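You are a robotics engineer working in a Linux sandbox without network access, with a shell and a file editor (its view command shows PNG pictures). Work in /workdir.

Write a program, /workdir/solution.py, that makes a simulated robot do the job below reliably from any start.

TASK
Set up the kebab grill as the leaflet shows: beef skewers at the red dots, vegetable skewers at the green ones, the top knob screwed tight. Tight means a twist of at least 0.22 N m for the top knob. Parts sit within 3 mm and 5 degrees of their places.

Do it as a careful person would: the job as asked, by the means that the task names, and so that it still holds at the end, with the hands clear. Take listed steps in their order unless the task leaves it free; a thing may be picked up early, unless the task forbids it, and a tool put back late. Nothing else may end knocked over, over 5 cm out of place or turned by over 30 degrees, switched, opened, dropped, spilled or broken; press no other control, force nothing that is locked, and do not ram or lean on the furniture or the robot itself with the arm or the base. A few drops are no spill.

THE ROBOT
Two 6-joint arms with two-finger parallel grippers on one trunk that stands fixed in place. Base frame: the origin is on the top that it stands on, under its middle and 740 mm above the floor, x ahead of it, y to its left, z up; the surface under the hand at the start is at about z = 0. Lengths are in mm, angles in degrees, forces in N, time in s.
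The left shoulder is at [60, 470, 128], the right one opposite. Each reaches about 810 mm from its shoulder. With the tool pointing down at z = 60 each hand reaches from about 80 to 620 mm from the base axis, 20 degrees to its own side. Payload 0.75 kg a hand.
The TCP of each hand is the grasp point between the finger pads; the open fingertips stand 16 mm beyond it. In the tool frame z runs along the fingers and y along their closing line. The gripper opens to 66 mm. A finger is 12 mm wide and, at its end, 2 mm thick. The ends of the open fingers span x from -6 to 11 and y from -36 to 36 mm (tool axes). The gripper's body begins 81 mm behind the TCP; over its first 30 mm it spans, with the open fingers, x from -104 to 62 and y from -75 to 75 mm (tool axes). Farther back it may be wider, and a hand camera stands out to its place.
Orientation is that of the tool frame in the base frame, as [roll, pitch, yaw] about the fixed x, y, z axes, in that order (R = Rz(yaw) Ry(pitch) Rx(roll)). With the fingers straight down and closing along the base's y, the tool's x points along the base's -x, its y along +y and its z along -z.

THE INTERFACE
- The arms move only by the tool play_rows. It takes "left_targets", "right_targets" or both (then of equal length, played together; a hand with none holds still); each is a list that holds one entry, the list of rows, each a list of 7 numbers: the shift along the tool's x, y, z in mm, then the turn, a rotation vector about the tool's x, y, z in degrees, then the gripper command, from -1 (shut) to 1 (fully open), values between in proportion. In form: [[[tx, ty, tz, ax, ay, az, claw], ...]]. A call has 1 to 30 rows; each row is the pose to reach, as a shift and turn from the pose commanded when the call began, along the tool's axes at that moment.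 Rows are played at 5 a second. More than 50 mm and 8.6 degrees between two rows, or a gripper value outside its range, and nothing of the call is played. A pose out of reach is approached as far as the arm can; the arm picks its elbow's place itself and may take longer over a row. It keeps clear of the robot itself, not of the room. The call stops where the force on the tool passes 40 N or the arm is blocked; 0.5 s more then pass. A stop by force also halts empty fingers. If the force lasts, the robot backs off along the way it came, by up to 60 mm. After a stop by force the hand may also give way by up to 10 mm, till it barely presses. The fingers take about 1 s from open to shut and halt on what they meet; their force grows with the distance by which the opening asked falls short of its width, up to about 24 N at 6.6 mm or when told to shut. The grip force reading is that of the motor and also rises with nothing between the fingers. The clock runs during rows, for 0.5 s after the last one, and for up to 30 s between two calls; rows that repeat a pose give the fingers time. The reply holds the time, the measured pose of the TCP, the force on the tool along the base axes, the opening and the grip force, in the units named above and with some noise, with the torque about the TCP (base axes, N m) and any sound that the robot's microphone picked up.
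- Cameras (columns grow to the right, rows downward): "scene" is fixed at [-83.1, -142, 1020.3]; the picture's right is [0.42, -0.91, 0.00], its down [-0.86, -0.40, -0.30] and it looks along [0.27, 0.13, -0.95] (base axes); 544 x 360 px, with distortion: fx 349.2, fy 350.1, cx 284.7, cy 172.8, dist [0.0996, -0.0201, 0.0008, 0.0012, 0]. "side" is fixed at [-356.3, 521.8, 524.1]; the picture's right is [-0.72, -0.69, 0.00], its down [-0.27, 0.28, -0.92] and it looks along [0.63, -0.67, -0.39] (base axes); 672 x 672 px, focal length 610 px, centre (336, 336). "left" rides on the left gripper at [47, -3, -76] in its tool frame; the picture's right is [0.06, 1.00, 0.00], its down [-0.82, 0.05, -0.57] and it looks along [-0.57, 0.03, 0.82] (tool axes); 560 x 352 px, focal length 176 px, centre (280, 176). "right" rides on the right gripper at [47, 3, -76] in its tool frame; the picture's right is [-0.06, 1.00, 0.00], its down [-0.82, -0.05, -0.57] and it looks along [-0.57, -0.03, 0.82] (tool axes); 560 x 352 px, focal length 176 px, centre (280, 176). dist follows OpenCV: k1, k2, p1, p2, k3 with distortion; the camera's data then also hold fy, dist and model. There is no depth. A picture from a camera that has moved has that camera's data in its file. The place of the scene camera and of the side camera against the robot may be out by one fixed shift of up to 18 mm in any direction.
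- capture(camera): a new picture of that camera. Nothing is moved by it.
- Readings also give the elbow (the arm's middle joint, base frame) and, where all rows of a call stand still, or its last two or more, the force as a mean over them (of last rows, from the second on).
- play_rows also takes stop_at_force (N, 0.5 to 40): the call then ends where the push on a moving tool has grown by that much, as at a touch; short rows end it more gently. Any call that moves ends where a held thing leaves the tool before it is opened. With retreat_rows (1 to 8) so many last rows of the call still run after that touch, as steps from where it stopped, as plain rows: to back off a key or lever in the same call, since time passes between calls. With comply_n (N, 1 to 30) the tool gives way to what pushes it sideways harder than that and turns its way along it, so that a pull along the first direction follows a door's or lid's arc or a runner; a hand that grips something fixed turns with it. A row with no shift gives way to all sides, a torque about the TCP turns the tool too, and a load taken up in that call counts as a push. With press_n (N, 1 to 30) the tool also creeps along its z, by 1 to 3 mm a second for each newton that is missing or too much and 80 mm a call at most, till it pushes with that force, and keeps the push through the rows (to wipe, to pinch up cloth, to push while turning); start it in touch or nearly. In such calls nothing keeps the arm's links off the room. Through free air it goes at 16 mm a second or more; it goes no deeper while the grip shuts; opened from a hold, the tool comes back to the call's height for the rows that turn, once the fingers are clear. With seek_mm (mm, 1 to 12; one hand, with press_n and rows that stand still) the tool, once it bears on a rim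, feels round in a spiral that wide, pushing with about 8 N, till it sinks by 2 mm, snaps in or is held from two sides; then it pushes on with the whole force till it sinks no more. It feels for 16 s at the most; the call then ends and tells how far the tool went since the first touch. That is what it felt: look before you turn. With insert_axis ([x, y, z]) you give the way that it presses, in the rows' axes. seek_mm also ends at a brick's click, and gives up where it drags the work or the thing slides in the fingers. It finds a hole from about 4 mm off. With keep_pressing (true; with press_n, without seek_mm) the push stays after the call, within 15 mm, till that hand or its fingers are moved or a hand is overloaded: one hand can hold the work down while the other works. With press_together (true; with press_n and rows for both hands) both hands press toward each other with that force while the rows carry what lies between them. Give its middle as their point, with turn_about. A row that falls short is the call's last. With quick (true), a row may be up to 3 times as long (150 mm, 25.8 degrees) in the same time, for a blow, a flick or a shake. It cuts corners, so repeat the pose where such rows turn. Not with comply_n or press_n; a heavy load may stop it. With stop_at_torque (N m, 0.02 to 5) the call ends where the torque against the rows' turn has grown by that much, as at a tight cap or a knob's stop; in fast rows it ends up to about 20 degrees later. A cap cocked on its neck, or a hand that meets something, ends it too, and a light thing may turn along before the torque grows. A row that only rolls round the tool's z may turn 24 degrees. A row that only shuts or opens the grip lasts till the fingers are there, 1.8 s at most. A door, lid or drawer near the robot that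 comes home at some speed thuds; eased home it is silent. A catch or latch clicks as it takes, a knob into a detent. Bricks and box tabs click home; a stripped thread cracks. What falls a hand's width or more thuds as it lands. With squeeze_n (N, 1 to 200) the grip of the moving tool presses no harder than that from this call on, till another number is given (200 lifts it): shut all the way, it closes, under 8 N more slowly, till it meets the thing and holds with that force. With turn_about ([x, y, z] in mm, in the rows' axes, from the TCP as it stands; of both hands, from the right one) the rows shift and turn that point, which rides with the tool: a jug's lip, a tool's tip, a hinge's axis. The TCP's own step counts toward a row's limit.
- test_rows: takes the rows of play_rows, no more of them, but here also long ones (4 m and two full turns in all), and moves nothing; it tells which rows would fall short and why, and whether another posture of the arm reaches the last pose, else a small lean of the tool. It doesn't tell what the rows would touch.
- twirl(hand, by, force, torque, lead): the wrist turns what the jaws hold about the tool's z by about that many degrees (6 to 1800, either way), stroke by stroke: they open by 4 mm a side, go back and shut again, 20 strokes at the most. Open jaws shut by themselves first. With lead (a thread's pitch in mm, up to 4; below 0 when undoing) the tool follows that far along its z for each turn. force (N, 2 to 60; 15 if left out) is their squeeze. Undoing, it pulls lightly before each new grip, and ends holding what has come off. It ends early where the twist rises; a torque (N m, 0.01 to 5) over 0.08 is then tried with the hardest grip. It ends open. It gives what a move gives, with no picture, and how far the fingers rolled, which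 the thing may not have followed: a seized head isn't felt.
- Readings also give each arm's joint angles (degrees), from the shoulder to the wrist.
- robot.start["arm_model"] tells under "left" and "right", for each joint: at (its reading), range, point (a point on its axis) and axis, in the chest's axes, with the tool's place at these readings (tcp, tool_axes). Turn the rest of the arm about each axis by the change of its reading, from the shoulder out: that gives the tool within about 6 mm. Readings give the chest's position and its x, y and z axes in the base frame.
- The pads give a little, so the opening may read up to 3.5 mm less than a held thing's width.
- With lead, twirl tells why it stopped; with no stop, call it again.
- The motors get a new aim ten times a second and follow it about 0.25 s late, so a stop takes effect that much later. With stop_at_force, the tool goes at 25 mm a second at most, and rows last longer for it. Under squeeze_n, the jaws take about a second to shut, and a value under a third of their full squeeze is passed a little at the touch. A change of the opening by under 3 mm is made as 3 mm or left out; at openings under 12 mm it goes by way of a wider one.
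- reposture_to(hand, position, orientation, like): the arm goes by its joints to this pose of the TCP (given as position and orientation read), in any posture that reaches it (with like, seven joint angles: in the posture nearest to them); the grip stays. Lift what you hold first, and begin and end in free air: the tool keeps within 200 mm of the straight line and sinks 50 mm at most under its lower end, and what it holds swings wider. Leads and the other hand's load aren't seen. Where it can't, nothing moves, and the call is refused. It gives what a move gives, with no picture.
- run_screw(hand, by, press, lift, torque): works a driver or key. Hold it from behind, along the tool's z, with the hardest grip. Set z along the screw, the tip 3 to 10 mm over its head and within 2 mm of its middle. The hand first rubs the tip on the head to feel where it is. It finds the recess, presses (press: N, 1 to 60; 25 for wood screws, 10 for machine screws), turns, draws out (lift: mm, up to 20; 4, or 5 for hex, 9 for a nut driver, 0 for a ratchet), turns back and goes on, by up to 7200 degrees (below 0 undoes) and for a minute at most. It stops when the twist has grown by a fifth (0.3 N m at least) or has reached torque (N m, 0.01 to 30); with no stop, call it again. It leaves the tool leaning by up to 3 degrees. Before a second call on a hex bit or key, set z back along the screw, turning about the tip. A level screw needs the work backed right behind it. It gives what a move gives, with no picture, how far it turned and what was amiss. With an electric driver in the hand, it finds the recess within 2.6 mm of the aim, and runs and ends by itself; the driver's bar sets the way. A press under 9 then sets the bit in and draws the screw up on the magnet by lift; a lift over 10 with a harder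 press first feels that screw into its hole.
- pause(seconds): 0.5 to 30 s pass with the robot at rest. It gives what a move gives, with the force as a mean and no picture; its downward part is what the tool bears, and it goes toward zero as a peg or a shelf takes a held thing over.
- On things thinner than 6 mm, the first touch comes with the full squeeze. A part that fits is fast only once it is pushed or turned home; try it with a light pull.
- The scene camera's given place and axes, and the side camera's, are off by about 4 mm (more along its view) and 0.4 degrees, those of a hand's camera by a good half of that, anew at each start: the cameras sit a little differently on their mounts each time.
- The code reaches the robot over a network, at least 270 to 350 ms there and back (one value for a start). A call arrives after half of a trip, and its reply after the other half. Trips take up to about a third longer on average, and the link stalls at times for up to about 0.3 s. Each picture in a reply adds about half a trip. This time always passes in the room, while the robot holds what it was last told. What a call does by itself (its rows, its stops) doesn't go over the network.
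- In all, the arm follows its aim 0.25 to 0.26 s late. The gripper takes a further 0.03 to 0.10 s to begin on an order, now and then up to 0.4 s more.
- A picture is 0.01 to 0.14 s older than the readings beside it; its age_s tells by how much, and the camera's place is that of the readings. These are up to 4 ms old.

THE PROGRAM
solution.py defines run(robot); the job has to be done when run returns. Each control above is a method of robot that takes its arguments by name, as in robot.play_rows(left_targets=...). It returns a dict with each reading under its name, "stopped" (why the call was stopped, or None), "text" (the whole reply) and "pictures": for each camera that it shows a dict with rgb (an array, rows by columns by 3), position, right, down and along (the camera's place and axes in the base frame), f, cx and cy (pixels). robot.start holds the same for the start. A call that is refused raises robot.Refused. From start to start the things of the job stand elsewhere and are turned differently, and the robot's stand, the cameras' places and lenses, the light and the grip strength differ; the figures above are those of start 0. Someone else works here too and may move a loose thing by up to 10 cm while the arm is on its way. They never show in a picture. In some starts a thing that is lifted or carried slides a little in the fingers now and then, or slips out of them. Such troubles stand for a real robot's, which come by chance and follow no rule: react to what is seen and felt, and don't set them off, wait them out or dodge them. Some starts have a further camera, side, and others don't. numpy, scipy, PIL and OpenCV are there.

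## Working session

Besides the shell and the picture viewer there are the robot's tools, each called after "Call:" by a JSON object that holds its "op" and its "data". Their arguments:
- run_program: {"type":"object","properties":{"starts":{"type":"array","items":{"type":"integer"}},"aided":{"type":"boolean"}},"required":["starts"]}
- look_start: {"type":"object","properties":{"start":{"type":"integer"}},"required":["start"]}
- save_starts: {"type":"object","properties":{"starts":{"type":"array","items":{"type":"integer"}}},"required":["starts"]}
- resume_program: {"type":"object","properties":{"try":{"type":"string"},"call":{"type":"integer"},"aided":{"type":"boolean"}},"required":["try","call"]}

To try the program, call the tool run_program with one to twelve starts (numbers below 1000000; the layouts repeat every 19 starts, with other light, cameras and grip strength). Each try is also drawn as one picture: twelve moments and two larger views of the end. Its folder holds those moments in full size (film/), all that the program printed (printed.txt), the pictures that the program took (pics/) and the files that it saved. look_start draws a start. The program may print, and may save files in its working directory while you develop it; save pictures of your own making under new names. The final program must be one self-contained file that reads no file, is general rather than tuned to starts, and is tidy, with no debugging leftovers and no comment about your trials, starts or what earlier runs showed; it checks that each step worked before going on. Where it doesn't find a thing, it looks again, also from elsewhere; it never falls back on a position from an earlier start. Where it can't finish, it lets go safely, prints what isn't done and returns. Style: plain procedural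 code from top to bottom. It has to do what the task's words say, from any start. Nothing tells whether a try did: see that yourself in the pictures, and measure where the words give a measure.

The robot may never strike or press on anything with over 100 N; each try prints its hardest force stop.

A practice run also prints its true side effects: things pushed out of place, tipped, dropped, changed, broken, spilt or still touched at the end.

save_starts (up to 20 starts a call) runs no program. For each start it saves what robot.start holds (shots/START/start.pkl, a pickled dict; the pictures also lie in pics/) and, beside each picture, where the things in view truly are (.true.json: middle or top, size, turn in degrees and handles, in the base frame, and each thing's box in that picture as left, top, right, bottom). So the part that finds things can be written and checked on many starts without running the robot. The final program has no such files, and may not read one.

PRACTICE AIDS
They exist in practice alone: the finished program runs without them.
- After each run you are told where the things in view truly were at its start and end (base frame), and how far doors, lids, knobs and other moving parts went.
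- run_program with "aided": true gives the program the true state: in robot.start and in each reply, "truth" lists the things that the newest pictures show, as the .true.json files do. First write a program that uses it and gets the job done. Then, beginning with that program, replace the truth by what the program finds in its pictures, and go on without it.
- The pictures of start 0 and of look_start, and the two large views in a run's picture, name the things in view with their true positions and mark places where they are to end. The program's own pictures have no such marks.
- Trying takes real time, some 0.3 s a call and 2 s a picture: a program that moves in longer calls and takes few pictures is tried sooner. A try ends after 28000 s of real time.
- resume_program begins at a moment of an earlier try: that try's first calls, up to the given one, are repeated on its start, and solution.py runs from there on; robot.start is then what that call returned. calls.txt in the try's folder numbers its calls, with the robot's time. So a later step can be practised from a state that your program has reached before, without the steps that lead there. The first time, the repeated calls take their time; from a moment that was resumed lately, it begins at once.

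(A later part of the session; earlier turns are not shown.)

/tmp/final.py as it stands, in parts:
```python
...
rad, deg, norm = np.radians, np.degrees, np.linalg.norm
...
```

Call:
{"op": "run_program", "data": {"starts": [1014,1005,1008,1010,317,318,319,1024,1025,1026,1027,1028], "aided": false}}

```text
start 1014: the program ran to its end; ended at 1467 s after 610 calls; force stops 0; side effects: none; picture: runs/023_start1014/film.png
truly, at the start (base frame, mm): kebab grill base middle [310.0, 40.0, 127.0], turned -90.0 degrees; heater collar middle [290.0, -339.0, 10.0], turned -53.0 degrees; heater guard middle [442.0, 299.0, 82.0], turned -63.0 degrees; drip cup middle [117.0, -117.0, 21.0], turned -73.0 degrees; beef skewer middle [211.0, 311.0, 107.0], turned -97.0 degrees; drip cup middle [205.0, -116.0, 21.0], turned -91.0 degrees; vegetable skewer middle [204.0, 250.0, 107.0], turned -97.0 degrees; drip cup middle [109.0, 29.0, 21.0], turned 163.0 degrees; beef skewer middle [265.0, 242.0, 107.0], turned -97.0 degrees; drip cup middle [312.0, -242.0, 21.0], turned -156.0 degrees; vegetable skewer middle [273.0, 304.0, 107.0], turned -97.0 degrees; drip cup middle [378.0, -141.0, 21.0], turned -111.0 degrees; beef skewer middle [334.0, 297.0, 107.0], turned -97.0 degrees; drip cup middle [406.0, -305.0, 21.0], turned 108.0 degrees; vegetable skewer middle [327.0, 235.0, 107.0], turned -97.0 degrees; top star middle [500.0, 135.0, 8.0], turned -90.0 degrees
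truly, at the end (base frame, mm): kebab grill base middle [310.0, 40.0, 127.0], turned -90.0 degrees; heater collar middle [310.0, 40.0, 55.0], turned 101.0 degrees; heater guard middle [310.0, 40.0, 139.0], turned -160.0 degrees; drip cup middle [340.0, 92.0, 66.0], turned -118.0 degrees; beef skewer middle [251.0, 40.0, 155.0], turned -168.0 degrees; drip cup middle [280.0, 93.0, 66.0], turned -61.0 degrees; vegetable skewer middle [278.0, 92.0, 155.0], turned -52.0 degrees; drip cup middle [370.0, 41.0, 66.0], turned 7.0 degrees; beef skewer middle [339.0, 93.0, 155.0], turned -106.0 degrees; drip cup middle [279.0, -12.0, 66.0], turned -3.0 degrees; vegetable skewer middle [371.0, 41.0, 155.0], turned -43.0 degrees; drip cup middle [249.0, 40.0, 66.0], turned -115.0 degrees; beef skewer middle [340.0, -11.0, 155.0], turned -25.0 degrees; drip cup middle [339.0, -12.0, 66.0], turned 4.0 degrees; vegetable skewer middle [281.0, -11.0, 155.0], turned -177.0 degrees; top star middle [309.0, 41.0, 230.0], turned -92.0 degrees
Trying again: the cup isn't where it was
done
real 2988 cpu 86+2 MB 439

start 1005: the program ran to its end; ended at 1684 s after 720 calls; force stops 0; side effects: none; picture: runs/023_start1005/film.png
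truly, at the start (base frame, mm): kebab grill base middle [295.0, -14.0, 127.0], turned -100.0 degrees; heater collar middle [432.0, -214.0, 10.0], turned -71.0 degrees; heater guard middle [468.0, 5.0, 82.0], turned -79.0 degrees; drip cup middle [240.0, -204.0, 21.0], turned -86.0 degrees; beef skewer middle [205.0, 231.0, 107.0], turned -85.0 degrees; drip cup middle [443.0, -365.0, 21.0], turned -71.0 degrees; vegetable skewer middle [210.0, 169.0, 107.0], turned -85.0 degrees; drip cup middle [346.0, -344.0, 21.0], turned -14.0 degrees; beef skewer middle [272.0, 174.0, 107.0], turned -85.0 degrees; drip cup middle [342.0, -240.0, 21.0], turned -164.0 degrees; vegetable skewer middle [267.0, 236.0, 107.0], turned -85.0 degrees; drip cup middle [219.0, -313.0, 21.0], turned -26.0 degrees; beef skewer middle [329.0, 241.0, 107.0], turned -85.0 degrees; drip cup middle [113.0, -207.0, 21.0], turned -178.0 degrees; vegetable skewer middle [334.0, 179.0, 107.0], turned -85.0 degrees; top star middle [527.0, 205.0, 8.0], turned 10.0 degrees
truly, at the end (base frame, mm): kebab grill base middle [295.0, -14.0, 127.0], turned -100.0 degrees; heater collar middle [296.0, -15.0, 55.0], turned -66.0 degrees; heater guard middle [296.0, -15.0, 139.0], turned -76.0 degrees; drip cup middle [316.0, -70.0, 66.0], turned 175.0 degrees; beef skewer middle [333.0, 33.0, 155.0], turned -89.0 degrees; drip cup middle [236.0, -4.0, 66.0], turned -8.0 degrees; vegetable skewer middle [353.0, -24.0, 155.0], turned -163.0 degrees; drip cup middle [274.0, 42.0, 66.0], turned 127.0 degrees; beef skewer middle [237.0, -5.0, 155.0], turned -91.0 degrees; drip cup middle [257.0, -61.0, 66.0], turned -6.0 degrees; vegetable skewer middle [274.0, 40.0, 155.0], turned -131.0 degrees; drip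 cup middle [355.0, -24.0, 66.0], turned -115.0 degrees; beef skewer middle [318.0, -70.0, 155.0], turned -35.0 degrees; drip cup middle [334.0, 32.0, 66.0], turned 114.0 degrees; vegetable skewer middle [259.0, -60.0, 155.0], turned -21.0 degrees; top star middle [295.0, -14.0, 230.0], turned -41.0 degrees
done
real 3352 cpu 78+1 MB 439

start 1008: the program ran to its end; ended at 1484 s after 604 calls; force stops 0; side effects: none; picture: runs/023_start1008/film.png
truly, at the start (base frame, mm): kebab grill base middle [229.0, 104.0, 127.0], turned -93.0 degrees; heater collar middle [413.0, -183.0, 10.0], turned -82.0 degrees; heater guard middle [293.0, -71.0, 82.0], turned -75.0 degrees; drip cup middle [211.0, -90.0, 21.0], turned -132.0 degrees; beef skewer middle [208.0, 348.0, 107.0], turned -93.0 degrees; drip cup middle [88.0, -83.0, 21.0], turned 6.0 degrees; vegetable skewer middle [205.0, 286.0, 107.0], turned -93.0 degrees; drip cup middle [109.0, -185.0, 21.0], turned -110.0 degrees; beef skewer middle [267.0, 283.0, 107.0], turned -93.0 degrees; drip cup middle [190.0, -270.0, 21.0], turned -146.0 degrees; vegetable skewer middle [270.0, 345.0, 107.0], turned -93.0 degrees; drip cup middle [299.0, -152.0, 21.0], turned 64.0 degrees; beef skewer middle [332.0, 342.0, 107.0], turned -93.0 degrees; drip cup middle [300.0, -263.0, 21.0], turned -70.0 degrees; vegetable skewer middle [328.0, 280.0, 107.0], turned -93.0 degrees; top star middle [495.0, 260.0, 8.0], turned 78.0 degrees
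truly, at the end (base frame, mm): kebab grill base middle [178.0, 144.0, 127.0], turned -96.0 degrees; heater collar middle [178.0, 144.0, 55.0], turned -87.0 degrees; heater guard middle [178.0, 145.0, 139.0], turned -71.0 degrees; drip cup middle [153.0, 200.0, 66.0], turned -113.0 degrees; beef skewer middle [205.0, 90.0, 155.0], turned -153.0 degrees; drip cup middle [118.0, 150.0, 66.0], turned 114.0 degrees; vegetable skewer middle [152.0, 198.0, 155.0], turned -58.0 degrees; drip cup middle [213.0, 193.0, 66.0], turned 142.0 degrees; beef skewer middle [118.0, 148.0, 155.0], turned -162.0 degrees; drip cup middle [203.0, 89.0, 66.0], turned 118.0 degrees; vegetable skewer middle [236.0, 140.0, 155.0], turned -110.0 degrees; drip cup middle [143.0, 95.0, 66.0], turned 5.0 degrees; beef skewer middle [211.0, 193.0, 155.0], turned -124.0 degrees; drip cup middle [238.0, 139.0, 66.0], turned -147.0 degrees; vegetable skewer middle [145.0, 94.0, 155.0], turned -108.0 degrees; top star middle [178.0, 144.0, 230.0], turned 24.0 degrees
Trying again: a move was stopped in row 5 (left hand): the held thing left the tool; the commanded pose is now the measured one
done
real 3096 cpu 73+2 MB 468

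start 1010: the program ran to its end; ended at 1462 s after 621 calls; force stops 0; side effects: none; picture: runs/023_start1010/film.png
truly, at the start (base frame, mm): kebab grill base middle [318.0, 8.0, 127.0], turned -85.0 degrees; heater collar middle [478.0, -206.0, 10.0], turned 13.0 degrees; heater guard middle [482.0, -19.0, 82.0], turned -56.0 degrees; drip cup middle [111.0, -77.0, 21.0], turned -13.0 degrees; beef skewer middle [279.0, 244.0, 107.0], turned -78.0 degrees; drip cup middle [245.0, -186.0, 21.0], turned 157.0 degrees; vegetable skewer middle [292.0, 184.0, 107.0], turned -78.0 degrees; drip cup middle [117.0, -224.0, 21.0], turned 157.0 degrees; beef skewer middle [353.0, 197.0, 107.0], turned -78.0 degrees; drip cup middle [272.0, -323.0, 21.0], turned -37.0 degrees; vegetable skewer middle [339.0, 258.0, 107.0], turned -78.0 degrees; drip cup middle [383.0, -167.0, 21.0], turned -105.0 degrees; beef skewer middle [400.0, 271.0, 107.0], turned -78.0 degrees; drip cup middle [399.0, -361.0, 21.0], turned 105.0 degrees; vegetable skewer middle [413.0, 211.0, 107.0], turned -78.0 degrees; top star middle [581.0, 139.0, 8.0], turned 177.0 degrees
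truly, at the end (base frame, mm): kebab grill base middle [318.0, 8.0, 127.0], turned -85.0 degrees; heater collar middle [318.0, 9.0, 55.0], turned 66.0 degrees; heater guard middle [319.0, 10.0, 139.0], turned -54.0 degrees; drip cup middle [343.0, 63.0, 66.0], turned 7.0 degrees; beef skewer middle [342.0, 61.0, 155.0], turned -91.0 degrees; drip cup middle [292.0, -46.0, 66.0], turned 31.0 degrees; vegetable skewer middle [294.0, -46.0, 155.0], turned -79.0 degrees; drip cup middle [377.0, 14.0, 66.0], turned 134.0 degrees; beef skewer middle [258.0, 2.0, 155.0], turned -93.0 degrees; drip cup middle [283.0, 58.0, 66.0], turned 98.0 degrees; vegetable skewer middle [376.0, 13.0, 155.0], turned -26.0 degrees; drip cup middle [353.0, -40.0, 66.0], turned -113.0 degrees; beef skewer middle [354.0, -42.0, 155.0], turned -20.0 degrees; drip cup middle [258.0, 3.0, 66.0], turned -138.0 degrees; vegetable skewer middle [284.0, 56.0, 155.0], turned -101.0 degrees; top star middle [318.0, 8.0, 230.0], turned 153.0 degrees
done
real 2927 cpu 76+1 MB 438

start 317: the program ran to its end; ended at 1481 s after 629 calls; force stops 0; side effects: none; picture: runs/023_start317/film.png
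truly, at the start (base frame, mm): kebab grill base middle [316.0, 28.0, 127.0], turned 180.0 degrees; heater collar middle [474.0, -73.0, 10.0], turned -4.0 degrees; heater guard middle [555.0, 60.0, 82.0], turned -125.0 degrees; drip cup middle [144.0, -208.0, 21.0], turned -122.0 degrees; beef skewer middle [204.0, 233.0, 107.0], turned -63.0 degrees; drip cup middle [163.0, -308.0, 21.0], turned 19.0 degrees; vegetable skewer middle [232.0, 178.0, 107.0], turned -63.0 degrees; drip cup middle [265.0, -192.0, 21.0], turned 104.0 degrees; beef skewer middle [287.0, 206.0, 107.0], turned -63.0 degrees; drip cup middle [102.0, -16.0, 21.0], turned 135.0 degrees; vegetable skewer middle [259.0, 261.0, 107.0], turned -63.0 degrees; drip cup middle [434.0, -235.0, 21.0], turned 154.0 degrees; beef skewer middle [314.0, 290.0, 107.0], turned -63.0 degrees; drip cup middle [250.0, -313.0, 21.0], turned -116.0 degrees; vegetable skewer middle [343.0, 234.0, 107.0], turned -63.0 degrees; top star middle [549.0, 226.0, 8.0], turned -5.0 degrees
truly, at the end (base frame, mm): kebab grill base middle [316.0, 28.0, 127.0], turned -180.0 degrees; heater collar middle [316.0, 27.0, 55.0], turned 55.0 degrees; heater guard middle [317.0, 27.0, 139.0], turned -153.0 degrees; drip cup middle [367.0, 59.0, 66.0], turned -179.0 degrees; beef skewer middle [265.0, -4.0, 155.0], turned -96.0 degrees; drip cup middle [263.0, 58.0, 66.0], turned 146.0 degrees; vegetable skewer middle [318.0, -32.0, 155.0], turned -76.0 degrees; drip cup middle [315.0, -31.0, 66.0], turned -26.0 degrees; beef skewer middle [314.0, 86.0, 155.0], turned -72.0 degrees; drip cup middle [315.0, 89.0, 66.0], turned -168.0 degrees; vegetable skewer middle [263.0, 56.0, 155.0], turned 8.0 degrees; drip cup middle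 [263.0, -2.0, 66.0], turned -89.0 degrees; beef skewer middle [370.0, -2.0, 155.0], turned 100.0 degrees; drip cup middle [368.0, -1.0, 66.0], turned 148.0 degrees; vegetable skewer middle [366.0, 57.0, 155.0], turned -63.0 degrees; top star middle [316.0, 27.0, 230.0], turned -121.0 degrees
Trying again: forced
done
real 2970 cpu 75+1 MB 438

start 318: the program ran to its end; ended at 1639 s after 678 calls; force stops 0; side effects: none; picture: runs/023_start318/film.png
truly, at the start (base frame, mm): kebab grill base middle [279.0, 21.0, 127.0], turned -103.0 degrees; heater collar middle [306.0, -158.0, 10.0], turned -9.0 degrees; heater guard middle [419.0, -174.0, 82.0], turned -44.0 degrees; drip cup middle [154.0, -267.0, 21.0], turned -20.0 degrees; beef skewer middle [243.0, 254.0, 107.0], turned -79.0 degrees; drip cup middle [273.0, -255.0, 21.0], turned -26.0 degrees; vegetable skewer middle [254.0, 193.0, 107.0], turned -79.0 degrees; drip cup middle [105.0, -78.0, 21.0], turned 68.0 degrees; beef skewer middle [315.0, 204.0, 107.0], turned -79.0 degrees; drip cup middle [319.0, -365.0, 21.0], turned 51.0 degrees; vegetable skewer middle [304.0, 265.0, 107.0], turned -79.0 degrees; drip cup middle [444.0, -262.0, 21.0], turned 30.0 degrees; beef skewer middle [365.0, 277.0, 107.0], turned -79.0 degrees; drip cup middle [460.0, -37.0, 21.0], turned 171.0 degrees; vegetable skewer middle [376.0, 216.0, 107.0], turned -79.0 degrees; top star middle [521.0, 170.0, 8.0], turned 106.0 degrees
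truly, at the end (base frame, mm): kebab grill base middle [279.0, 21.0, 127.0], turned -103.0 degrees; heater collar middle [278.0, 21.0, 55.0], turned 39.0 degrees; heater guard middle [277.0, 21.0, 139.0], turned 33.0 degrees; drip cup middle [238.0, -23.0, 66.0], turned 106.0 degrees; beef skewer middle [219.0, 33.0, 155.0], turned -108.0 degrees; drip cup middle [221.0, 34.0, 66.0], turned 109.0 degrees; vegetable skewer middle [339.0, 8.0, 155.0], turned -35.0 degrees; drip cup middle [261.0, 79.0, 66.0], turned -108.0 degrees; beef skewer middle [298.0, -38.0, 155.0], turned -72.0 degrees; drip cup middle [337.0, 8.0, 66.0], turned -13.0 degrees; vegetable skewer middle [260.0, 76.0, 155.0], turned -9.0 degrees; drip cup middle [296.0, -36.0, 66.0], turned -64.0 degrees; beef skewer middle [317.0, 64.0, 155.0], turned -76.0 degrees; drip cup middle [319.0, 66.0, 66.0], turned 69.0 degrees; vegetable skewer middle [240.0, -23.0, 155.0], turned -179.0 degrees; top star middle [279.0, 20.0, 230.0], turned 76.0 degrees
Trying again: forced
done
real 3276 cpu 85+1 MB 439

start 319: the program ran to its end; ended at 1724 s after 692 calls; force stops 0; side effects: none; picture: runs/023_start319/film.png
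truly, at the start (base frame, mm): kebab grill base middle [232.0, 80.0, 127.0], turned 173.0 degrees; heater collar middle [396.0, -236.0, 10.0], turned -35.0 degrees; heater guard middle [437.0, 33.0, 82.0], turned 0.0 degrees; drip cup middle [153.0, -137.0, 21.0], turned -99.0 degrees; beef skewer middle [128.0, 337.0, 107.0], turned -85.0 degrees; drip cup middle [43.0, -109.0, 21.0], turned -107.0 degrees; vegetable skewer middle [134.0, 275.0, 107.0], turned -85.0 degrees; drip cup middle [127.0, -249.0, 21.0], turned -18.0 degrees; beef skewer middle [195.0, 281.0, 107.0], turned -85.0 degrees; drip cup middle [237.0, -319.0, 21.0], turned 115.0 degrees; vegetable skewer middle [190.0, 342.0, 107.0], turned -85.0 degrees; drip cup middle [269.0, -82.0, 21.0], turned 9.0 degrees; beef skewer middle [252.0, 348.0, 107.0], turned -85.0 degrees; drip cup middle [212.0, -217.0, 21.0], turned -170.0 degrees; vegetable skewer middle [257.0, 286.0, 107.0], turned -85.0 degrees; top star middle [487.0, 263.0, 8.0], turned -70.0 degrees
truly, at the end (base frame, mm): kebab grill base middle [232.0, 80.0, 127.0], turned 173.0 degrees; heater collar middle [233.0, 79.0, 55.0], turned 73.0 degrees; heater guard middle [234.0, 79.0, 139.0], turned 11.0 degrees; drip cup middle [240.0, 140.0, 66.0], turned -159.0 degrees; beef skewer middle [279.0, 45.0, 155.0], turned -45.0 degrees; drip cup middle [225.0, 20.0, 66.0], turned -156.0 degrees; vegetable skewer middle [285.0, 103.0, 155.0], turned -49.0 degrees; drip cup middle [281.0, 43.0, 66.0], turned -126.0 degrees; beef skewer middle [177.0, 54.0, 155.0], turned -73.0 degrees; drip cup middle [287.0, 103.0, 66.0], turned 42.0 degrees; vegetable skewer middle [185.0, 114.0, 155.0], turned -135.0 degrees; drip cup middle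 [177.0, 56.0, 66.0], turned 22.0 degrees; beef skewer middle [238.0, 139.0, 155.0], turned -89.0 degrees; drip cup middle [184.0, 115.0, 66.0], turned -17.0 degrees; vegetable skewer middle [226.0, 18.0, 155.0], turned -171.0 degrees; top star middle [232.0, 79.0, 230.0], turned -128.0 degrees
Trying again: a guard is still to be found
Trying again: forced
Trying again: the cup isn't where it was
done
real 3271 cpu 96+1 MB 439

start 1024: the program ran to its end; ended at 1722 s after 731 calls; force stops 0; side effects: none; picture: runs/023_start1024/film.png
truly, at the start (base frame, mm): kebab grill base middle [295.0, -14.0, 127.0], turned -100.0 degrees; heater collar middle [432.0, -213.0, 10.0], turned -71.0 degrees; heater guard middle [468.0, 6.0, 82.0], turned -79.0 degrees; drip cup middle [240.0, -204.0, 21.0], turned -86.0 degrees; beef skewer middle [205.0, 231.0, 107.0], turned -85.0 degrees; drip cup middle [443.0, -364.0, 21.0], turned -71.0 degrees; vegetable skewer middle [210.0, 169.0, 107.0], turned -85.0 degrees; drip cup middle [346.0, -344.0, 21.0], turned -14.0 degrees; beef skewer middle [272.0, 174.0, 107.0], turned -85.0 degrees; drip cup middle [342.0, -240.0, 21.0], turned -164.0 degrees; vegetable skewer middle [267.0, 236.0, 107.0], turned -85.0 degrees; drip cup middle [219.0, -313.0, 21.0], turned -26.0 degrees; beef skewer middle [329.0, 241.0, 107.0], turned -85.0 degrees; drip cup middle [113.0, -207.0, 21.0], turned -178.0 degrees; vegetable skewer middle [334.0, 180.0, 107.0], turned -85.0 degrees; top star middle [527.0, 205.0, 8.0], turned 10.0 degrees
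truly, at the end (base frame, mm): kebab grill base middle [295.0, -14.0, 127.0], turned -100.0 degrees; heater collar middle [295.0, -15.0, 55.0], turned -60.0 degrees; heater guard middle [295.0, -15.0, 139.0], turned -77.0 degrees; drip cup middle [355.0, -24.0, 66.0], turned 175.0 degrees; beef skewer middle [334.0, 34.0, 155.0], turned -88.0 degrees; drip cup middle [316.0, -70.0, 66.0], turned 173.0 degrees; vegetable skewer middle [355.0, -23.0, 155.0], turned -164.0 degrees; drip cup middle [274.0, 42.0, 66.0], turned 127.0 degrees; beef skewer middle [238.0, -5.0, 155.0], turned -99.0 degrees; drip cup middle [256.0, -61.0, 66.0], turned -5.0 degrees; vegetable skewer middle [275.0, 40.0, 155.0], turned -131.0 degrees; drip cup middle [235.0, -4.0, 66.0], turned 82.0 degrees; beef skewer middle [317.0, -71.0, 155.0], turned -33.0 degrees; drip cup middle [333.0, 32.0, 66.0], turned 117.0 degrees; vegetable skewer middle [259.0, -60.0, 155.0], turned -25.0 degrees; top star middle [296.0, -14.0, 230.0], turned -41.0 degrees
done
real 3411 cpu 78+2 MB 439

start 1025: the program ran to its end; ended at 1572 s after 636 calls; force stops 0; side effects: none; picture: runs/023_start1025/film.png
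truly, at the start (base frame, mm): kebab grill base middle [234.0, 17.0, 127.0], turned 39.0 degrees; heater collar middle [430.0, -221.0, 10.0], turned 43.0 degrees; heater guard middle [462.0, 0.0, 82.0], turned -171.0 degrees; drip cup middle [244.0, -201.0, 21.0], turned 104.0 degrees; beef skewer middle [235.0, 292.0, 107.0], turned -92.0 degrees; drip cup middle [96.0, -224.0, 21.0], turned -84.0 degrees; vegetable skewer middle [233.0, 230.0, 107.0], turned -92.0 degrees; drip cup middle [349.0, -180.0, 21.0], turned -90.0 degrees; beef skewer middle [295.0, 227.0, 107.0], turned -92.0 degrees; drip cup middle [383.0, -328.0, 21.0], turned 166.0 degrees; vegetable skewer middle [297.0, 289.0, 107.0], turned -92.0 degrees; drip cup middle [469.0, -390.0, 21.0], turned -151.0 degrees; beef skewer middle [359.0, 287.0, 107.0], turned -92.0 degrees; drip cup middle [222.0, -381.0, 21.0], turned 93.0 degrees; vegetable skewer middle [357.0, 225.0, 107.0], turned -92.0 degrees; top star middle [477.0, 129.0, 8.0], turned -8.0 degrees
truly, at the end (base frame, mm): kebab grill base middle [234.0, 17.0, 127.0], turned 39.0 degrees; heater collar middle [234.0, 18.0, 55.0], turned 109.0 degrees; heater guard middle [234.0, 17.0, 139.0], turned -161.0 degrees; drip cup middle [196.0, 64.0, 66.0], turned -160.0 degrees; beef skewer middle [254.0, 71.0, 155.0], turned 167.0 degrees; drip cup middle [256.0, 73.0, 66.0], turned -127.0 degrees; vegetable skewer middle [195.0, 62.0, 155.0], turned -131.0 degrees; drip cup middle [212.0, -39.0, 66.0], turned 67.0 degrees; beef skewer middle [176.0, 8.0, 155.0], turned -91.0 degrees; drip cup middle [272.0, -29.0, 66.0], turned 125.0 degrees; vegetable skewer middle [291.0, 25.0, 155.0], turned -89.0 degrees; drip cup middle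 [293.0, 27.0, 66.0], turned -83.0 degrees; beef skewer middle [273.0, -31.0, 155.0], turned 127.0 degrees; drip cup middle [174.0, 7.0, 66.0], turned -99.0 degrees; vegetable skewer middle [213.0, -40.0, 155.0], turned 179.0 degrees; top star middle [234.0, 16.0, 230.0], turned -22.0 degrees
done
real 3235 cpu 79+1 MB 439

start 1026: the program ran to its end; ended at 1537 s after 671 calls; force stops 0; side effects: none; picture: runs/023_start1026/film.png
truly, at the start (base frame, mm): kebab grill base middle [310.0, -8.0, 127.0], turned -89.0 degrees; heater collar middle [470.0, -192.0, 10.0], turned -79.0 degrees; heater guard middle [482.0, 81.0, 82.0], turned 88.0 degrees; drip cup middle [157.0, -282.0, 21.0], turned -40.0 degrees; beef skewer middle [181.0, 241.0, 107.0], turned -70.0 degrees; drip cup middle [235.0, -370.0, 21.0], turned 145.0 degrees; vegetable skewer middle [202.0, 183.0, 107.0], turned -70.0 degrees; drip cup middle [408.0, -336.0, 21.0], turned -175.0 degrees; beef skewer middle [260.0, 204.0, 107.0], turned -70.0 degrees; drip cup middle [245.0, -218.0, 21.0], turned 139.0 degrees; vegetable skewer middle [239.0, 262.0, 107.0], turned -70.0 degrees; drip cup middle [332.0, -214.0, 21.0], turned -30.0 degrees; beef skewer middle [298.0, 283.0, 107.0], turned -70.0 degrees; drip cup middle [143.0, -20.0, 21.0], turned -140.0 degrees; vegetable skewer middle [319.0, 225.0, 107.0], turned -70.0 degrees; top star middle [478.0, 204.0, 8.0], turned 101.0 degrees
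truly, at the end (base frame, mm): kebab grill base middle [310.0, -8.0, 127.0], turned -89.0 degrees; heater collar middle [309.0, -8.0, 55.0], turned 21.0 degrees; heater guard middle [308.0, -7.0, 139.0], turned 47.0 degrees; drip cup middle [370.0, -6.0, 66.0], turned -130.0 degrees; beef skewer middle [249.0, -11.0, 155.0], turned -100.0 degrees; drip cup middle [278.0, 44.0, 66.0], turned -100.0 degrees; vegetable skewer middle [371.0, -6.0, 155.0], turned -143.0 degrees; drip cup middle [250.0, -9.0, 66.0], turned -69.0 degrees; beef skewer middle [337.0, 45.0, 155.0], turned -79.0 degrees; drip cup middle [341.0, -59.0, 66.0], turned 61.0 degrees; vegetable skewer middle [277.0, 42.0, 155.0], turned -117.0 degrees; drip cup middle [280.0, -60.0, 66.0], turned -129.0 degrees; beef skewer middle [342.0, -60.0, 155.0], turned -25.0 degrees; drip cup middle [339.0, 45.0, 66.0], turned 178.0 degrees; vegetable skewer middle [282.0, -61.0, 155.0], turned -14.0 degrees; top star middle [309.0, -8.0, 230.0], turned 30.0 degrees
done
real 3201 cpu 73+1 MB 439

start 1027: the program ran to its end; ended at 1476 s after 596 calls; force stops 0; side effects: none; picture: runs/023_start1027/film.png
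truly, at the start (base frame, mm): kebab grill base middle [229.0, 104.0, 127.0], turned -93.0 degrees; heater collar middle [413.0, -183.0, 10.0], turned -82.0 degrees; heater guard middle [293.0, -71.0, 82.0], turned -75.0 degrees; drip cup middle [211.0, -90.0, 21.0], turned -132.0 degrees; beef skewer middle [208.0, 348.0, 107.0], turned -93.0 degrees; drip cup middle [88.0, -83.0, 21.0], turned 6.0 degrees; vegetable skewer middle [205.0, 286.0, 107.0], turned -93.0 degrees; drip cup middle [109.0, -185.0, 21.0], turned -110.0 degrees; beef skewer middle [267.0, 283.0, 107.0], turned -93.0 degrees; drip cup middle [190.0, -270.0, 21.0], turned -146.0 degrees; vegetable skewer middle [270.0, 345.0, 107.0], turned -93.0 degrees; drip cup middle [299.0, -152.0, 21.0], turned 64.0 degrees; beef skewer middle [332.0, 342.0, 107.0], turned -93.0 degrees; drip cup middle [300.0, -263.0, 21.0], turned -70.0 degrees; vegetable skewer middle [328.0, 280.0, 107.0], turned -93.0 degrees; top star middle [495.0, 260.0, 8.0], turned 78.0 degrees
truly, at the end (base frame, mm): kebab grill base middle [229.0, 104.0, 127.0], turned -93.0 degrees; heater collar middle [229.0, 104.0, 55.0], turned -81.0 degrees; heater guard middle [229.0, 105.0, 139.0], turned -78.0 degrees; drip cup middle [201.0, 157.0, 66.0], turned -122.0 degrees; beef skewer middle [258.0, 50.0, 155.0], turned -159.0 degrees; drip cup middle [262.0, 154.0, 66.0], turned -1.0 degrees; vegetable skewer middle [197.0, 52.0, 155.0], turned -119.0 degrees; drip cup middle [288.0, 101.0, 66.0], turned 163.0 degrees; beef skewer middle [170.0, 106.0, 155.0], turned -148.0 degrees; drip cup middle [196.0, 53.0, 66.0], turned 23.0 degrees; vegetable skewer middle [200.0, 156.0, 155.0], turned -158.0 degrees; drip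 cup middle [257.0, 50.0, 66.0], turned -6.0 degrees; beef skewer middle [260.0, 153.0, 155.0], turned -102.0 degrees; drip cup middle [169.0, 107.0, 66.0], turned 80.0 degrees; vegetable skewer middle [287.0, 101.0, 155.0], turned 159.0 degrees; top star middle [229.0, 103.0, 230.0], turned 26.0 degrees
Trying again: a move was stopped in row 8 (left hand): the held thing left the tool; the commanded pose is now the measured one
done
real 2961 cpu 78+1 MB 440

start 1028: the program ran to its end; ended at 2000 s after 854 calls; force stops 0; side effects: none; picture: runs/023_start1028/film.png
truly, at the start (base frame, mm): kebab grill base middle [240.0, 50.0, 127.0], turned 177.0 degrees; heater collar middle [397.0, -118.0, 10.0], turned 152.0 degrees; heater guard middle [450.0, 252.0, 82.0], turned -84.0 degrees; drip cup middle [332.0, -242.0, 21.0], turned 104.0 degrees; beef skewer middle [258.0, 266.0, 107.0], turned -89.0 degrees; drip cup middle [63.0, -281.0, 21.0], turned 78.0 degrees; vegetable skewer middle [259.0, 204.0, 107.0], turned -89.0 degrees; drip cup middle [234.0, -179.0, 21.0], turned -29.0 degrees; beef skewer middle [321.0, 205.0, 107.0], turned -89.0 degrees; drip cup middle [168.0, -285.0, 21.0], turned -28.0 degrees; vegetable skewer middle [320.0, 267.0, 107.0], turned -89.0 degrees; drip cup middle [418.0, -316.0, 21.0], turned -21.0 degrees; beef skewer middle [382.0, 267.0, 107.0], turned -89.0 degrees; drip cup middle [265.0, -367.0, 21.0], turned 57.0 degrees; vegetable skewer middle [383.0, 205.0, 107.0], turned -89.0 degrees; top star middle [522.0, 121.0, 8.0], turned -96.0 degrees
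truly, at the end (base frame, mm): kebab grill base middle [241.0, 50.0, 127.0], turned 177.0 degrees; heater collar middle [241.0, 50.0, 55.0], turned 136.0 degrees; heater guard middle [242.0, 50.0, 139.0], turned -47.0 degrees; drip cup middle [187.0, 23.0, 66.0], turned -95.0 degrees; beef skewer middle [188.0, 22.0, 155.0], turned -102.0 degrees; drip cup middle [190.0, 83.0, 66.0], turned -27.0 degrees; vegetable skewer middle [192.0, 82.0, 155.0], turned -31.0 degrees; drip cup middle [244.0, 109.0, 66.0], turned 1.0 degrees; beef skewer middle [292.0, 17.0, 155.0], turned -124.0 degrees; drip cup middle [237.0, -10.0, 66.0], turned -94.0 degrees; vegetable skewer middle [294.0, 77.0, 155.0], turned -92.0 degrees; drip cup middle [291.0, 17.0, 66.0], turned -33.0 degrees; beef skewer middle [246.0, 112.0, 155.0], turned -102.0 degrees; drip cup middle [295.0, 76.0, 66.0], turned -10.0 degrees; vegetable skewer middle [238.0, -10.0, 155.0], turned -140.0 degrees; top star middle [241.0, 50.0, 230.0], turned -126.0 degrees
Trying again: a guard is still to be found
Trying again: a move was stopped in row 7 (right hand): the held thing left the tool; the commanded pose is now the measured one
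Trying again: a move was stopped in row 13 (right hand): the held thing left the tool; the commanded pose is now the measured one
Trying again: the cup isn't where it was
Trying again: a move was stopped in row 5 (right hand): the held thing left the tool; the commanded pose is now the measured one
done
real 3634 cpu 132+2 MB 439
```

```bash
cd /workdir && ls runs/023_start1014 && cat runs/023_start1014/printed.txt | head -30; cat dig.py
```

```text
calls.txt
film
film.png
log.txt
out.pkl
pics
printed.txt
solution.py
Trying again: the cup isn't where it was
done
real 2988 cpu 86+2 MB 439
import re,sys
for d in sys.argv[2:]:
    L=open(d+'/log.txt').read().split('MOUNT ')[1:]
    for b in L:
        if not re.search(sys.argv[1],b.split('\n')[0]): continue
        ls=b.split('\n'); w=ls[0].split('[')[0].split(); out='%s %s%s@%s %s%s%s/%s'%(d.split('start')[-1],w[0][:2],w[-6],w[-5][0],w[-4][0],w[-2][:2],w[-1][0],w[-3].split('.')[0])
        for l in ls[1:]:
            w=l.split()
            if len(w)<4: continue
            r=re.sub(r'\s+',' ',' '.join(w[3:])).replace('[ ','[').replace(' ]',']'); nums=re.findall(r'-?\d+\.?\d*',r)
            if w[3]=='locate': out+=' L%s(%.0f)'%(nums[1][1:],sum(float(x)**2 for x in nums[2:4])**.5)
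            elif w[3]=='hold': out+=' H%s[%s %s %s]'%(nums[0][1:],nums[1],nums[3],nums[5])
            elif w[3]=='side': out+=' %s S%s[%s z%s|%.0f %s q%s]'%(w[2],nums[0][1:],nums[1][:-1],nums[2][:-3],float(nums[3]),nums[4][:-1],nums[5][:-1])
            elif w[3]=='at': out+=' %.0f'%float(nums[3])
            elif w[3]=='wiggle': out+=' w%.0f'%float(nums[1])
            elif w[3]=='bring' and w[4]=='False': out+=' FREE'
            elif w[3]=='LEFT': out+=' | %s LEFT%s(%s %s %s)'%(w[2],nums[1][1:],*nums[2:5])+(' %s'%nums[5] if 'star' in r else '')
            elif w[3] in('TROUBLE','FIND','PINCH','PUT'): out+=' | '+w[2]+' '+r[:40]
        print(out)
```

View /workdir/runs/023_start1028/film.png

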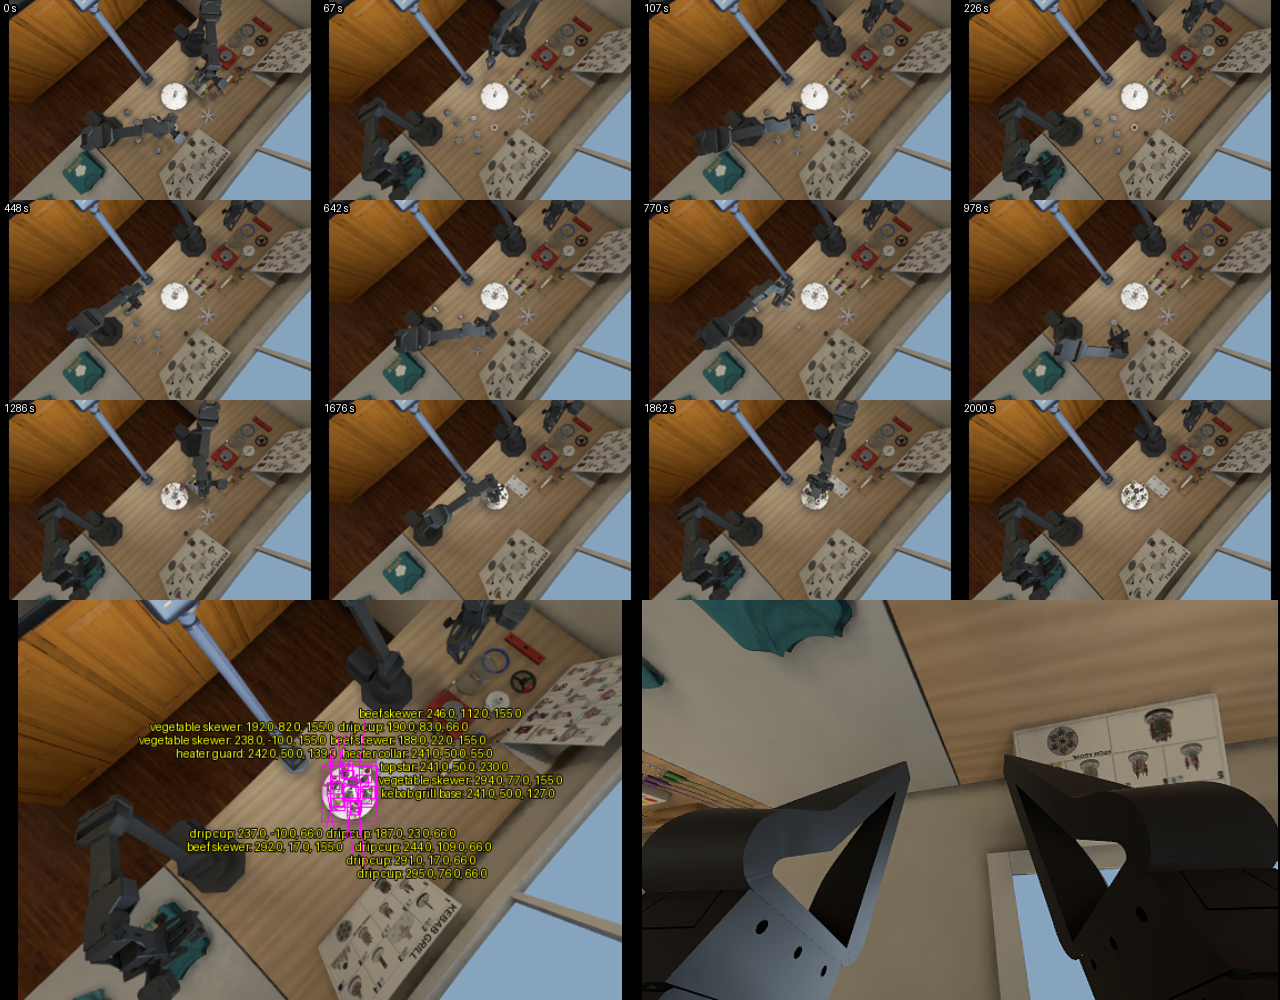

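```bash
cd /workdir && mkdir -p truth && cat > truth/023.txt <<'EOF'
1014 base 310,40,-90 collar 310,40 guard 310,40 cups 340,92 280,93 370,41 279,-12 249,40 339,-12 beef 251,40 339,93 340,-11 veg 278,92 371,41 281,-11 star 309,41,-92
1005 base 295,-14,-100 collar 296,-15 guard 296,-15 cups 316,-70 236,-4 274,42 257,-61 355,-24 334,32 beef 333,33 237,-5 318,-70 veg 353,-24 274,40 259,-60 star 295,-14,-41
1008 base 178,144,-96 collar 178,144 guard 178,145 cups 153,200 118,150 213,193 203,89 143,95 238,139 beef 205,90 118,148 211,193 veg 152,198 236,140 145,94 star 178,144,24
1010 base 318,8,-85 collar 318,9 guard 319,10 cups 343,63 292,-46 377,14 283,58 353,-40 258,3 beef 342,61 258,2 354,-42 veg 294,-46 376,13 284,56 star 318,8,153
317 base 316,28,-180 collar 316,27 guard 317,27 cups 367,59 263,58 315,-31 315,89 263,-2 368,-1 beef 265,-4 314,86 370,-2 veg 318,-32 263,56 366,57 star 316,27,-121
318 base 279,21,-103 collar 278,21 guard 277,21 cups 238,-23 221,34 261,79 337,8 296,-36 319,66 beef 219,33 298,-38 317,64 veg 339,8 260,76 240,-23 star 279,20,76
319 base 232,80,173 collar 233,79 guard 234,79 cups 240,140 225,20 281,43 287,103 177,56 184,115 beef 279,45 177,54 238,139 veg 285,103 185,114 226,18 star 232,79,-128
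1024 base 295,-14,-100 collar 295,-15 guard 295,-15 cups 355,-24 316,-70 274,42 256,-61 235,-4 333,32 beef 334,34 238,-5 317,-71 veg 355,-23 275,40 259,-60 star 296,-14,-41
1025 base 234,17,39 collar 234,18 guard 234,17 cups 196,64 256,73 212,-39 272,-29 293,27 174,7 beef 254,71 176,8 273,-31 veg 195,62 291,25 213,-40 star 234,16,-22
1026 base 310,-8,-89 collar 309,-8 guard 308,-7 cups 370,-6 278,44 250,-9 341,-59 280,-60 339,45 beef 249,-11 337,45 342,-60 veg 371,-6 277,42 282,-61 star 309,-8,30
1027 base 229,104,-93 collar 229,104 guard 229,105 cups 201,157 262,154 288,101 196,53 257,50 169,107 beef 258,50 170,106 260,153 veg 197,52 200,156 287,101 star 229,103,26
1028 base 241,50,177 collar 241,50 guard 242,50 cups 187,23 190,83 244,109 237,-10 291,17 295,76 beef 188,22 292,17 246,112 veg 192,82 294,77 238,-10 star 241,50,-126
EOF
cat > chk.py <<'EOF'
import sys,numpy as np
for l in open(sys.argv[1]):
    w=l.split(); d={}; k=None
    for x in w[1:]:
        if x.isalpha(): k=x; d[k]=[]
        else: d[k].append([float(v) for v in x.split(',')])
    b=np.array(d['base'][0]); P=np.array([b[:2]+60*np.array([np.cos(np.radians(b[2]+90+60*i)),np.sin(np.radians(b[2]+90+60*i))]) for i in range(6)])
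    o=w[0]
    for k in('collar','guard','star'): o+=' %s %.1f'%(k,np.linalg.norm(np.array(d[k][0][:2])-b[:2]))
    o+=' turn %.0f'%((d['star'][0][2]-b[2]+30)%60-30)
    for k in('cups','beef','veg'):
        e=[np.linalg.norm(P-p,axis=1) for p in np.array(d[k])]
        o+=' | %s '%k+' '.join('%d:%.1f'%(x.argmin(),x.min()) for x in e)
    print(o)
EOF
python chk.py truth/023.txt; grep -h -E "TROUBLE|PUT DOWN|STOP|shown" runs/023_*/log.txt | cut -c1-170 | head -60
```

```text
1014 collar 0.0 guard 0.0 star 1.4 turn -2 | cups 1:0.0 2:1.0 0:1.0 4:1.0 3:1.0 5:1.0 | beef 3:1.0 1:1.4 5:1.0 | veg 2:2.0 0:1.4 4:1.4
1005 collar 1.4 guard 1.4 star 0.0 turn -1 | cups 5:0.6 3:0.4 2:0.6 4:1.2 0:1.0 1:0.4 | beef 1:1.2 3:1.8 5:2.5 | veg 0:1.2 2:2.4 4:2.6
1008 collar 0.0 guard 1.0 star 0.0 turn 0 | cups 2:1.3 3:0.4 1:0.5 5:0.6 4:0.5 0:1.3 | beef 5:2.7 3:2.3 1:2.3 | veg 2:1.8 0:2.8 4:2.7
1010 collar 1.0 guard 2.2 star 0.0 turn -2 | cups 1:0.7 4:0.7 0:1.1 2:1.0 5:1.3 3:0.3 | beef 1:1.9 3:0.8 5:1.8 | veg 4:1.4 0:1.8 2:1.2
317 collar 1.0 guard 1.4 star 1.0 turn -1 | cups 2:1.4 4:1.0 0:1.4 3:1.4 5:1.0 1:1.0 | beef 5:2.2 3:2.8 1:2.0 | veg 0:2.0 4:2.3 2:2.2
318 collar 1.0 guard 2.0 star 1.0 turn -1 | cups 4:0.1 3:0.7 2:0.8 0:0.7 5:0.7 1:1.4 | beef 3:2.1 5:2.2 1:3.0 | veg 0:1.6 2:2.8 4:1.9
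319 collar 1.4 guard 2.2 star 1.0 turn -1 | cups 3:0.8 0:0.5 1:1.4 2:0.5 5:0.6 4:1.1 | beef 1:1.4 5:2.6 3:1.4 | veg 2:2.3 4:2.3 0:2.8
1024 collar 1.0 guard 1.0 star 1.0 turn -1 | cups 0:1.0 5:0.6 2:0.6 4:1.1 3:1.0 1:0.6 | beef 1:2.1 3:2.5 5:1.6 | veg 0:1.7 2:2.4 4:2.6
1025 collar 1.0 guard 0.0 star 1.0 turn -1 | cups 0:0.4 5:0.5 2:0.5 3:0.7 4:0.7 1:1.0 | beef 5:2.5 1:1.3 3:1.8 | veg 0:2.0 4:2.7 2:1.1
1026 collar 1.0 guard 2.2 star 1.0 turn -1 | cups 0:1.0 2:1.2 3:0.0 5:0.4 4:1.0 1:0.5 | beef 3:2.2 1:2.2 5:1.2 | veg 0:1.4 2:2.5 4:1.2
1027 collar 0.0 guard 1.0 star 1.0 turn -1 | cups 2:0.9 1:0.5 0:0.9 4:0.8 5:0.9 3:0.2 | beef 5:1.8 3:1.5 1:2.1 | veg 4:1.8 2:2.3 0:1.9
1028 collar 0.0 guard 1.0 star 0.0 turn -3 | cups 5:0.6 4:0.8 3:0.9 0:0.9 1:0.5 2:1.4 | beef 5:0.9 1:0.8 3:2.8 | veg 4:1.5 2:0.5 0:0.2
267 654s p54 shown 0 0.80 True
296 716s p60 shown 0 0.80 True
321 770s p66 shown 0 0.80 True
329 781s p68 shown 0 0.80 True
373 864s p76 shown 0 0.80 True
380 876s p78 shown 0 0.80 True
425 968s p86 shown 0 0.80 True
457 1032s p92 shown 60 0.80 True
280 702s p61 shown 0 0.80 True
306 768s p67 shown 0 0.80 True
331 824s p73 shown 0 0.80 True
359 881s p79 shown 0 0.80 True
384 936s p85 shown 0 0.80 True
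412 992s p90 shown 0 0.30 False
505 1189s p107 TROUBLE a move was stopped in row 5 (left hand): the held thing left the tool; the commanded pose is now the measured one
279 657s p55 shown 0 0.80 True
289 671s p57 shown 0 0.80 True
329 747s p64 shown 0 0.80 True
353 796s p70 shown 0 0.80 True
376 845s p76 shown 0 0.80 True
405 904s p82 shown 60 0.80 True
433 960s p87 shown 0 0.80 True
121 333s p28 TROUBLE the cup isn't where it was
274 665s p58 shown 0 0.80 True
302 720s p64 shown 60 0.80 True
346 807s p71 shown 0 0.80 True
372 861s p77 shown 0 0.80 True
399 919s p83 shown 60 0.80 True
430 991s p89 shown 0 0.80 True
270 651s p54 shown 0 0.80 True
297 705s p60 shown 0 0.80 True
327 761s p66 shown 0 0.80 True
335 773s p68 shown 0 0.80 True
383 868s p76 shown 0 0.80 True
426 958s p84 shown 0 0.80 True
456 1022s p90 shown 60 0.80 True
267 666s p54 shown 0 0.80 True
298 730s p60 shown 60 0.80 True
325 795s p66 shown 0 0.80 True
366 894s p74 shown 0 0.80 True
402 966s p81 shown 0 0.80 True
432 1029s p87 shown 60 0.80 True
252 592s p54 shown 0 0.80 True
260 604s p56 shown 0 0.80 True
266 617s p58 shown 0 0.80 True
322 708s p66 shown 0 0.80 True
347 762s p72 shown 0 0.80 True
371 816s p78 shown 0 0.80 True
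406 889s p85 shown 0 0.80 True
446 971s p92 shown 60 0.80 True
170 455s p36 TROUBLE a move was stopped in row 8 (left hand): the held thing left the tool; the commanded pose is now the measured one
286 701s p58 shown 0 0.80 True
310 754s p64 shown 0 0.80 True
317 765s p66 shown 0 0.80 True
325 778s p68 shown 0 0.80 True
350 837s p74 shown 0 0.80 True
381 900s p80 shown 0 0.80 True
408 965s p86 shown 60 0.80 True
417 985s p88 shown 35 0.75 True
442 1041s p93 shown 0 0.80 True
```

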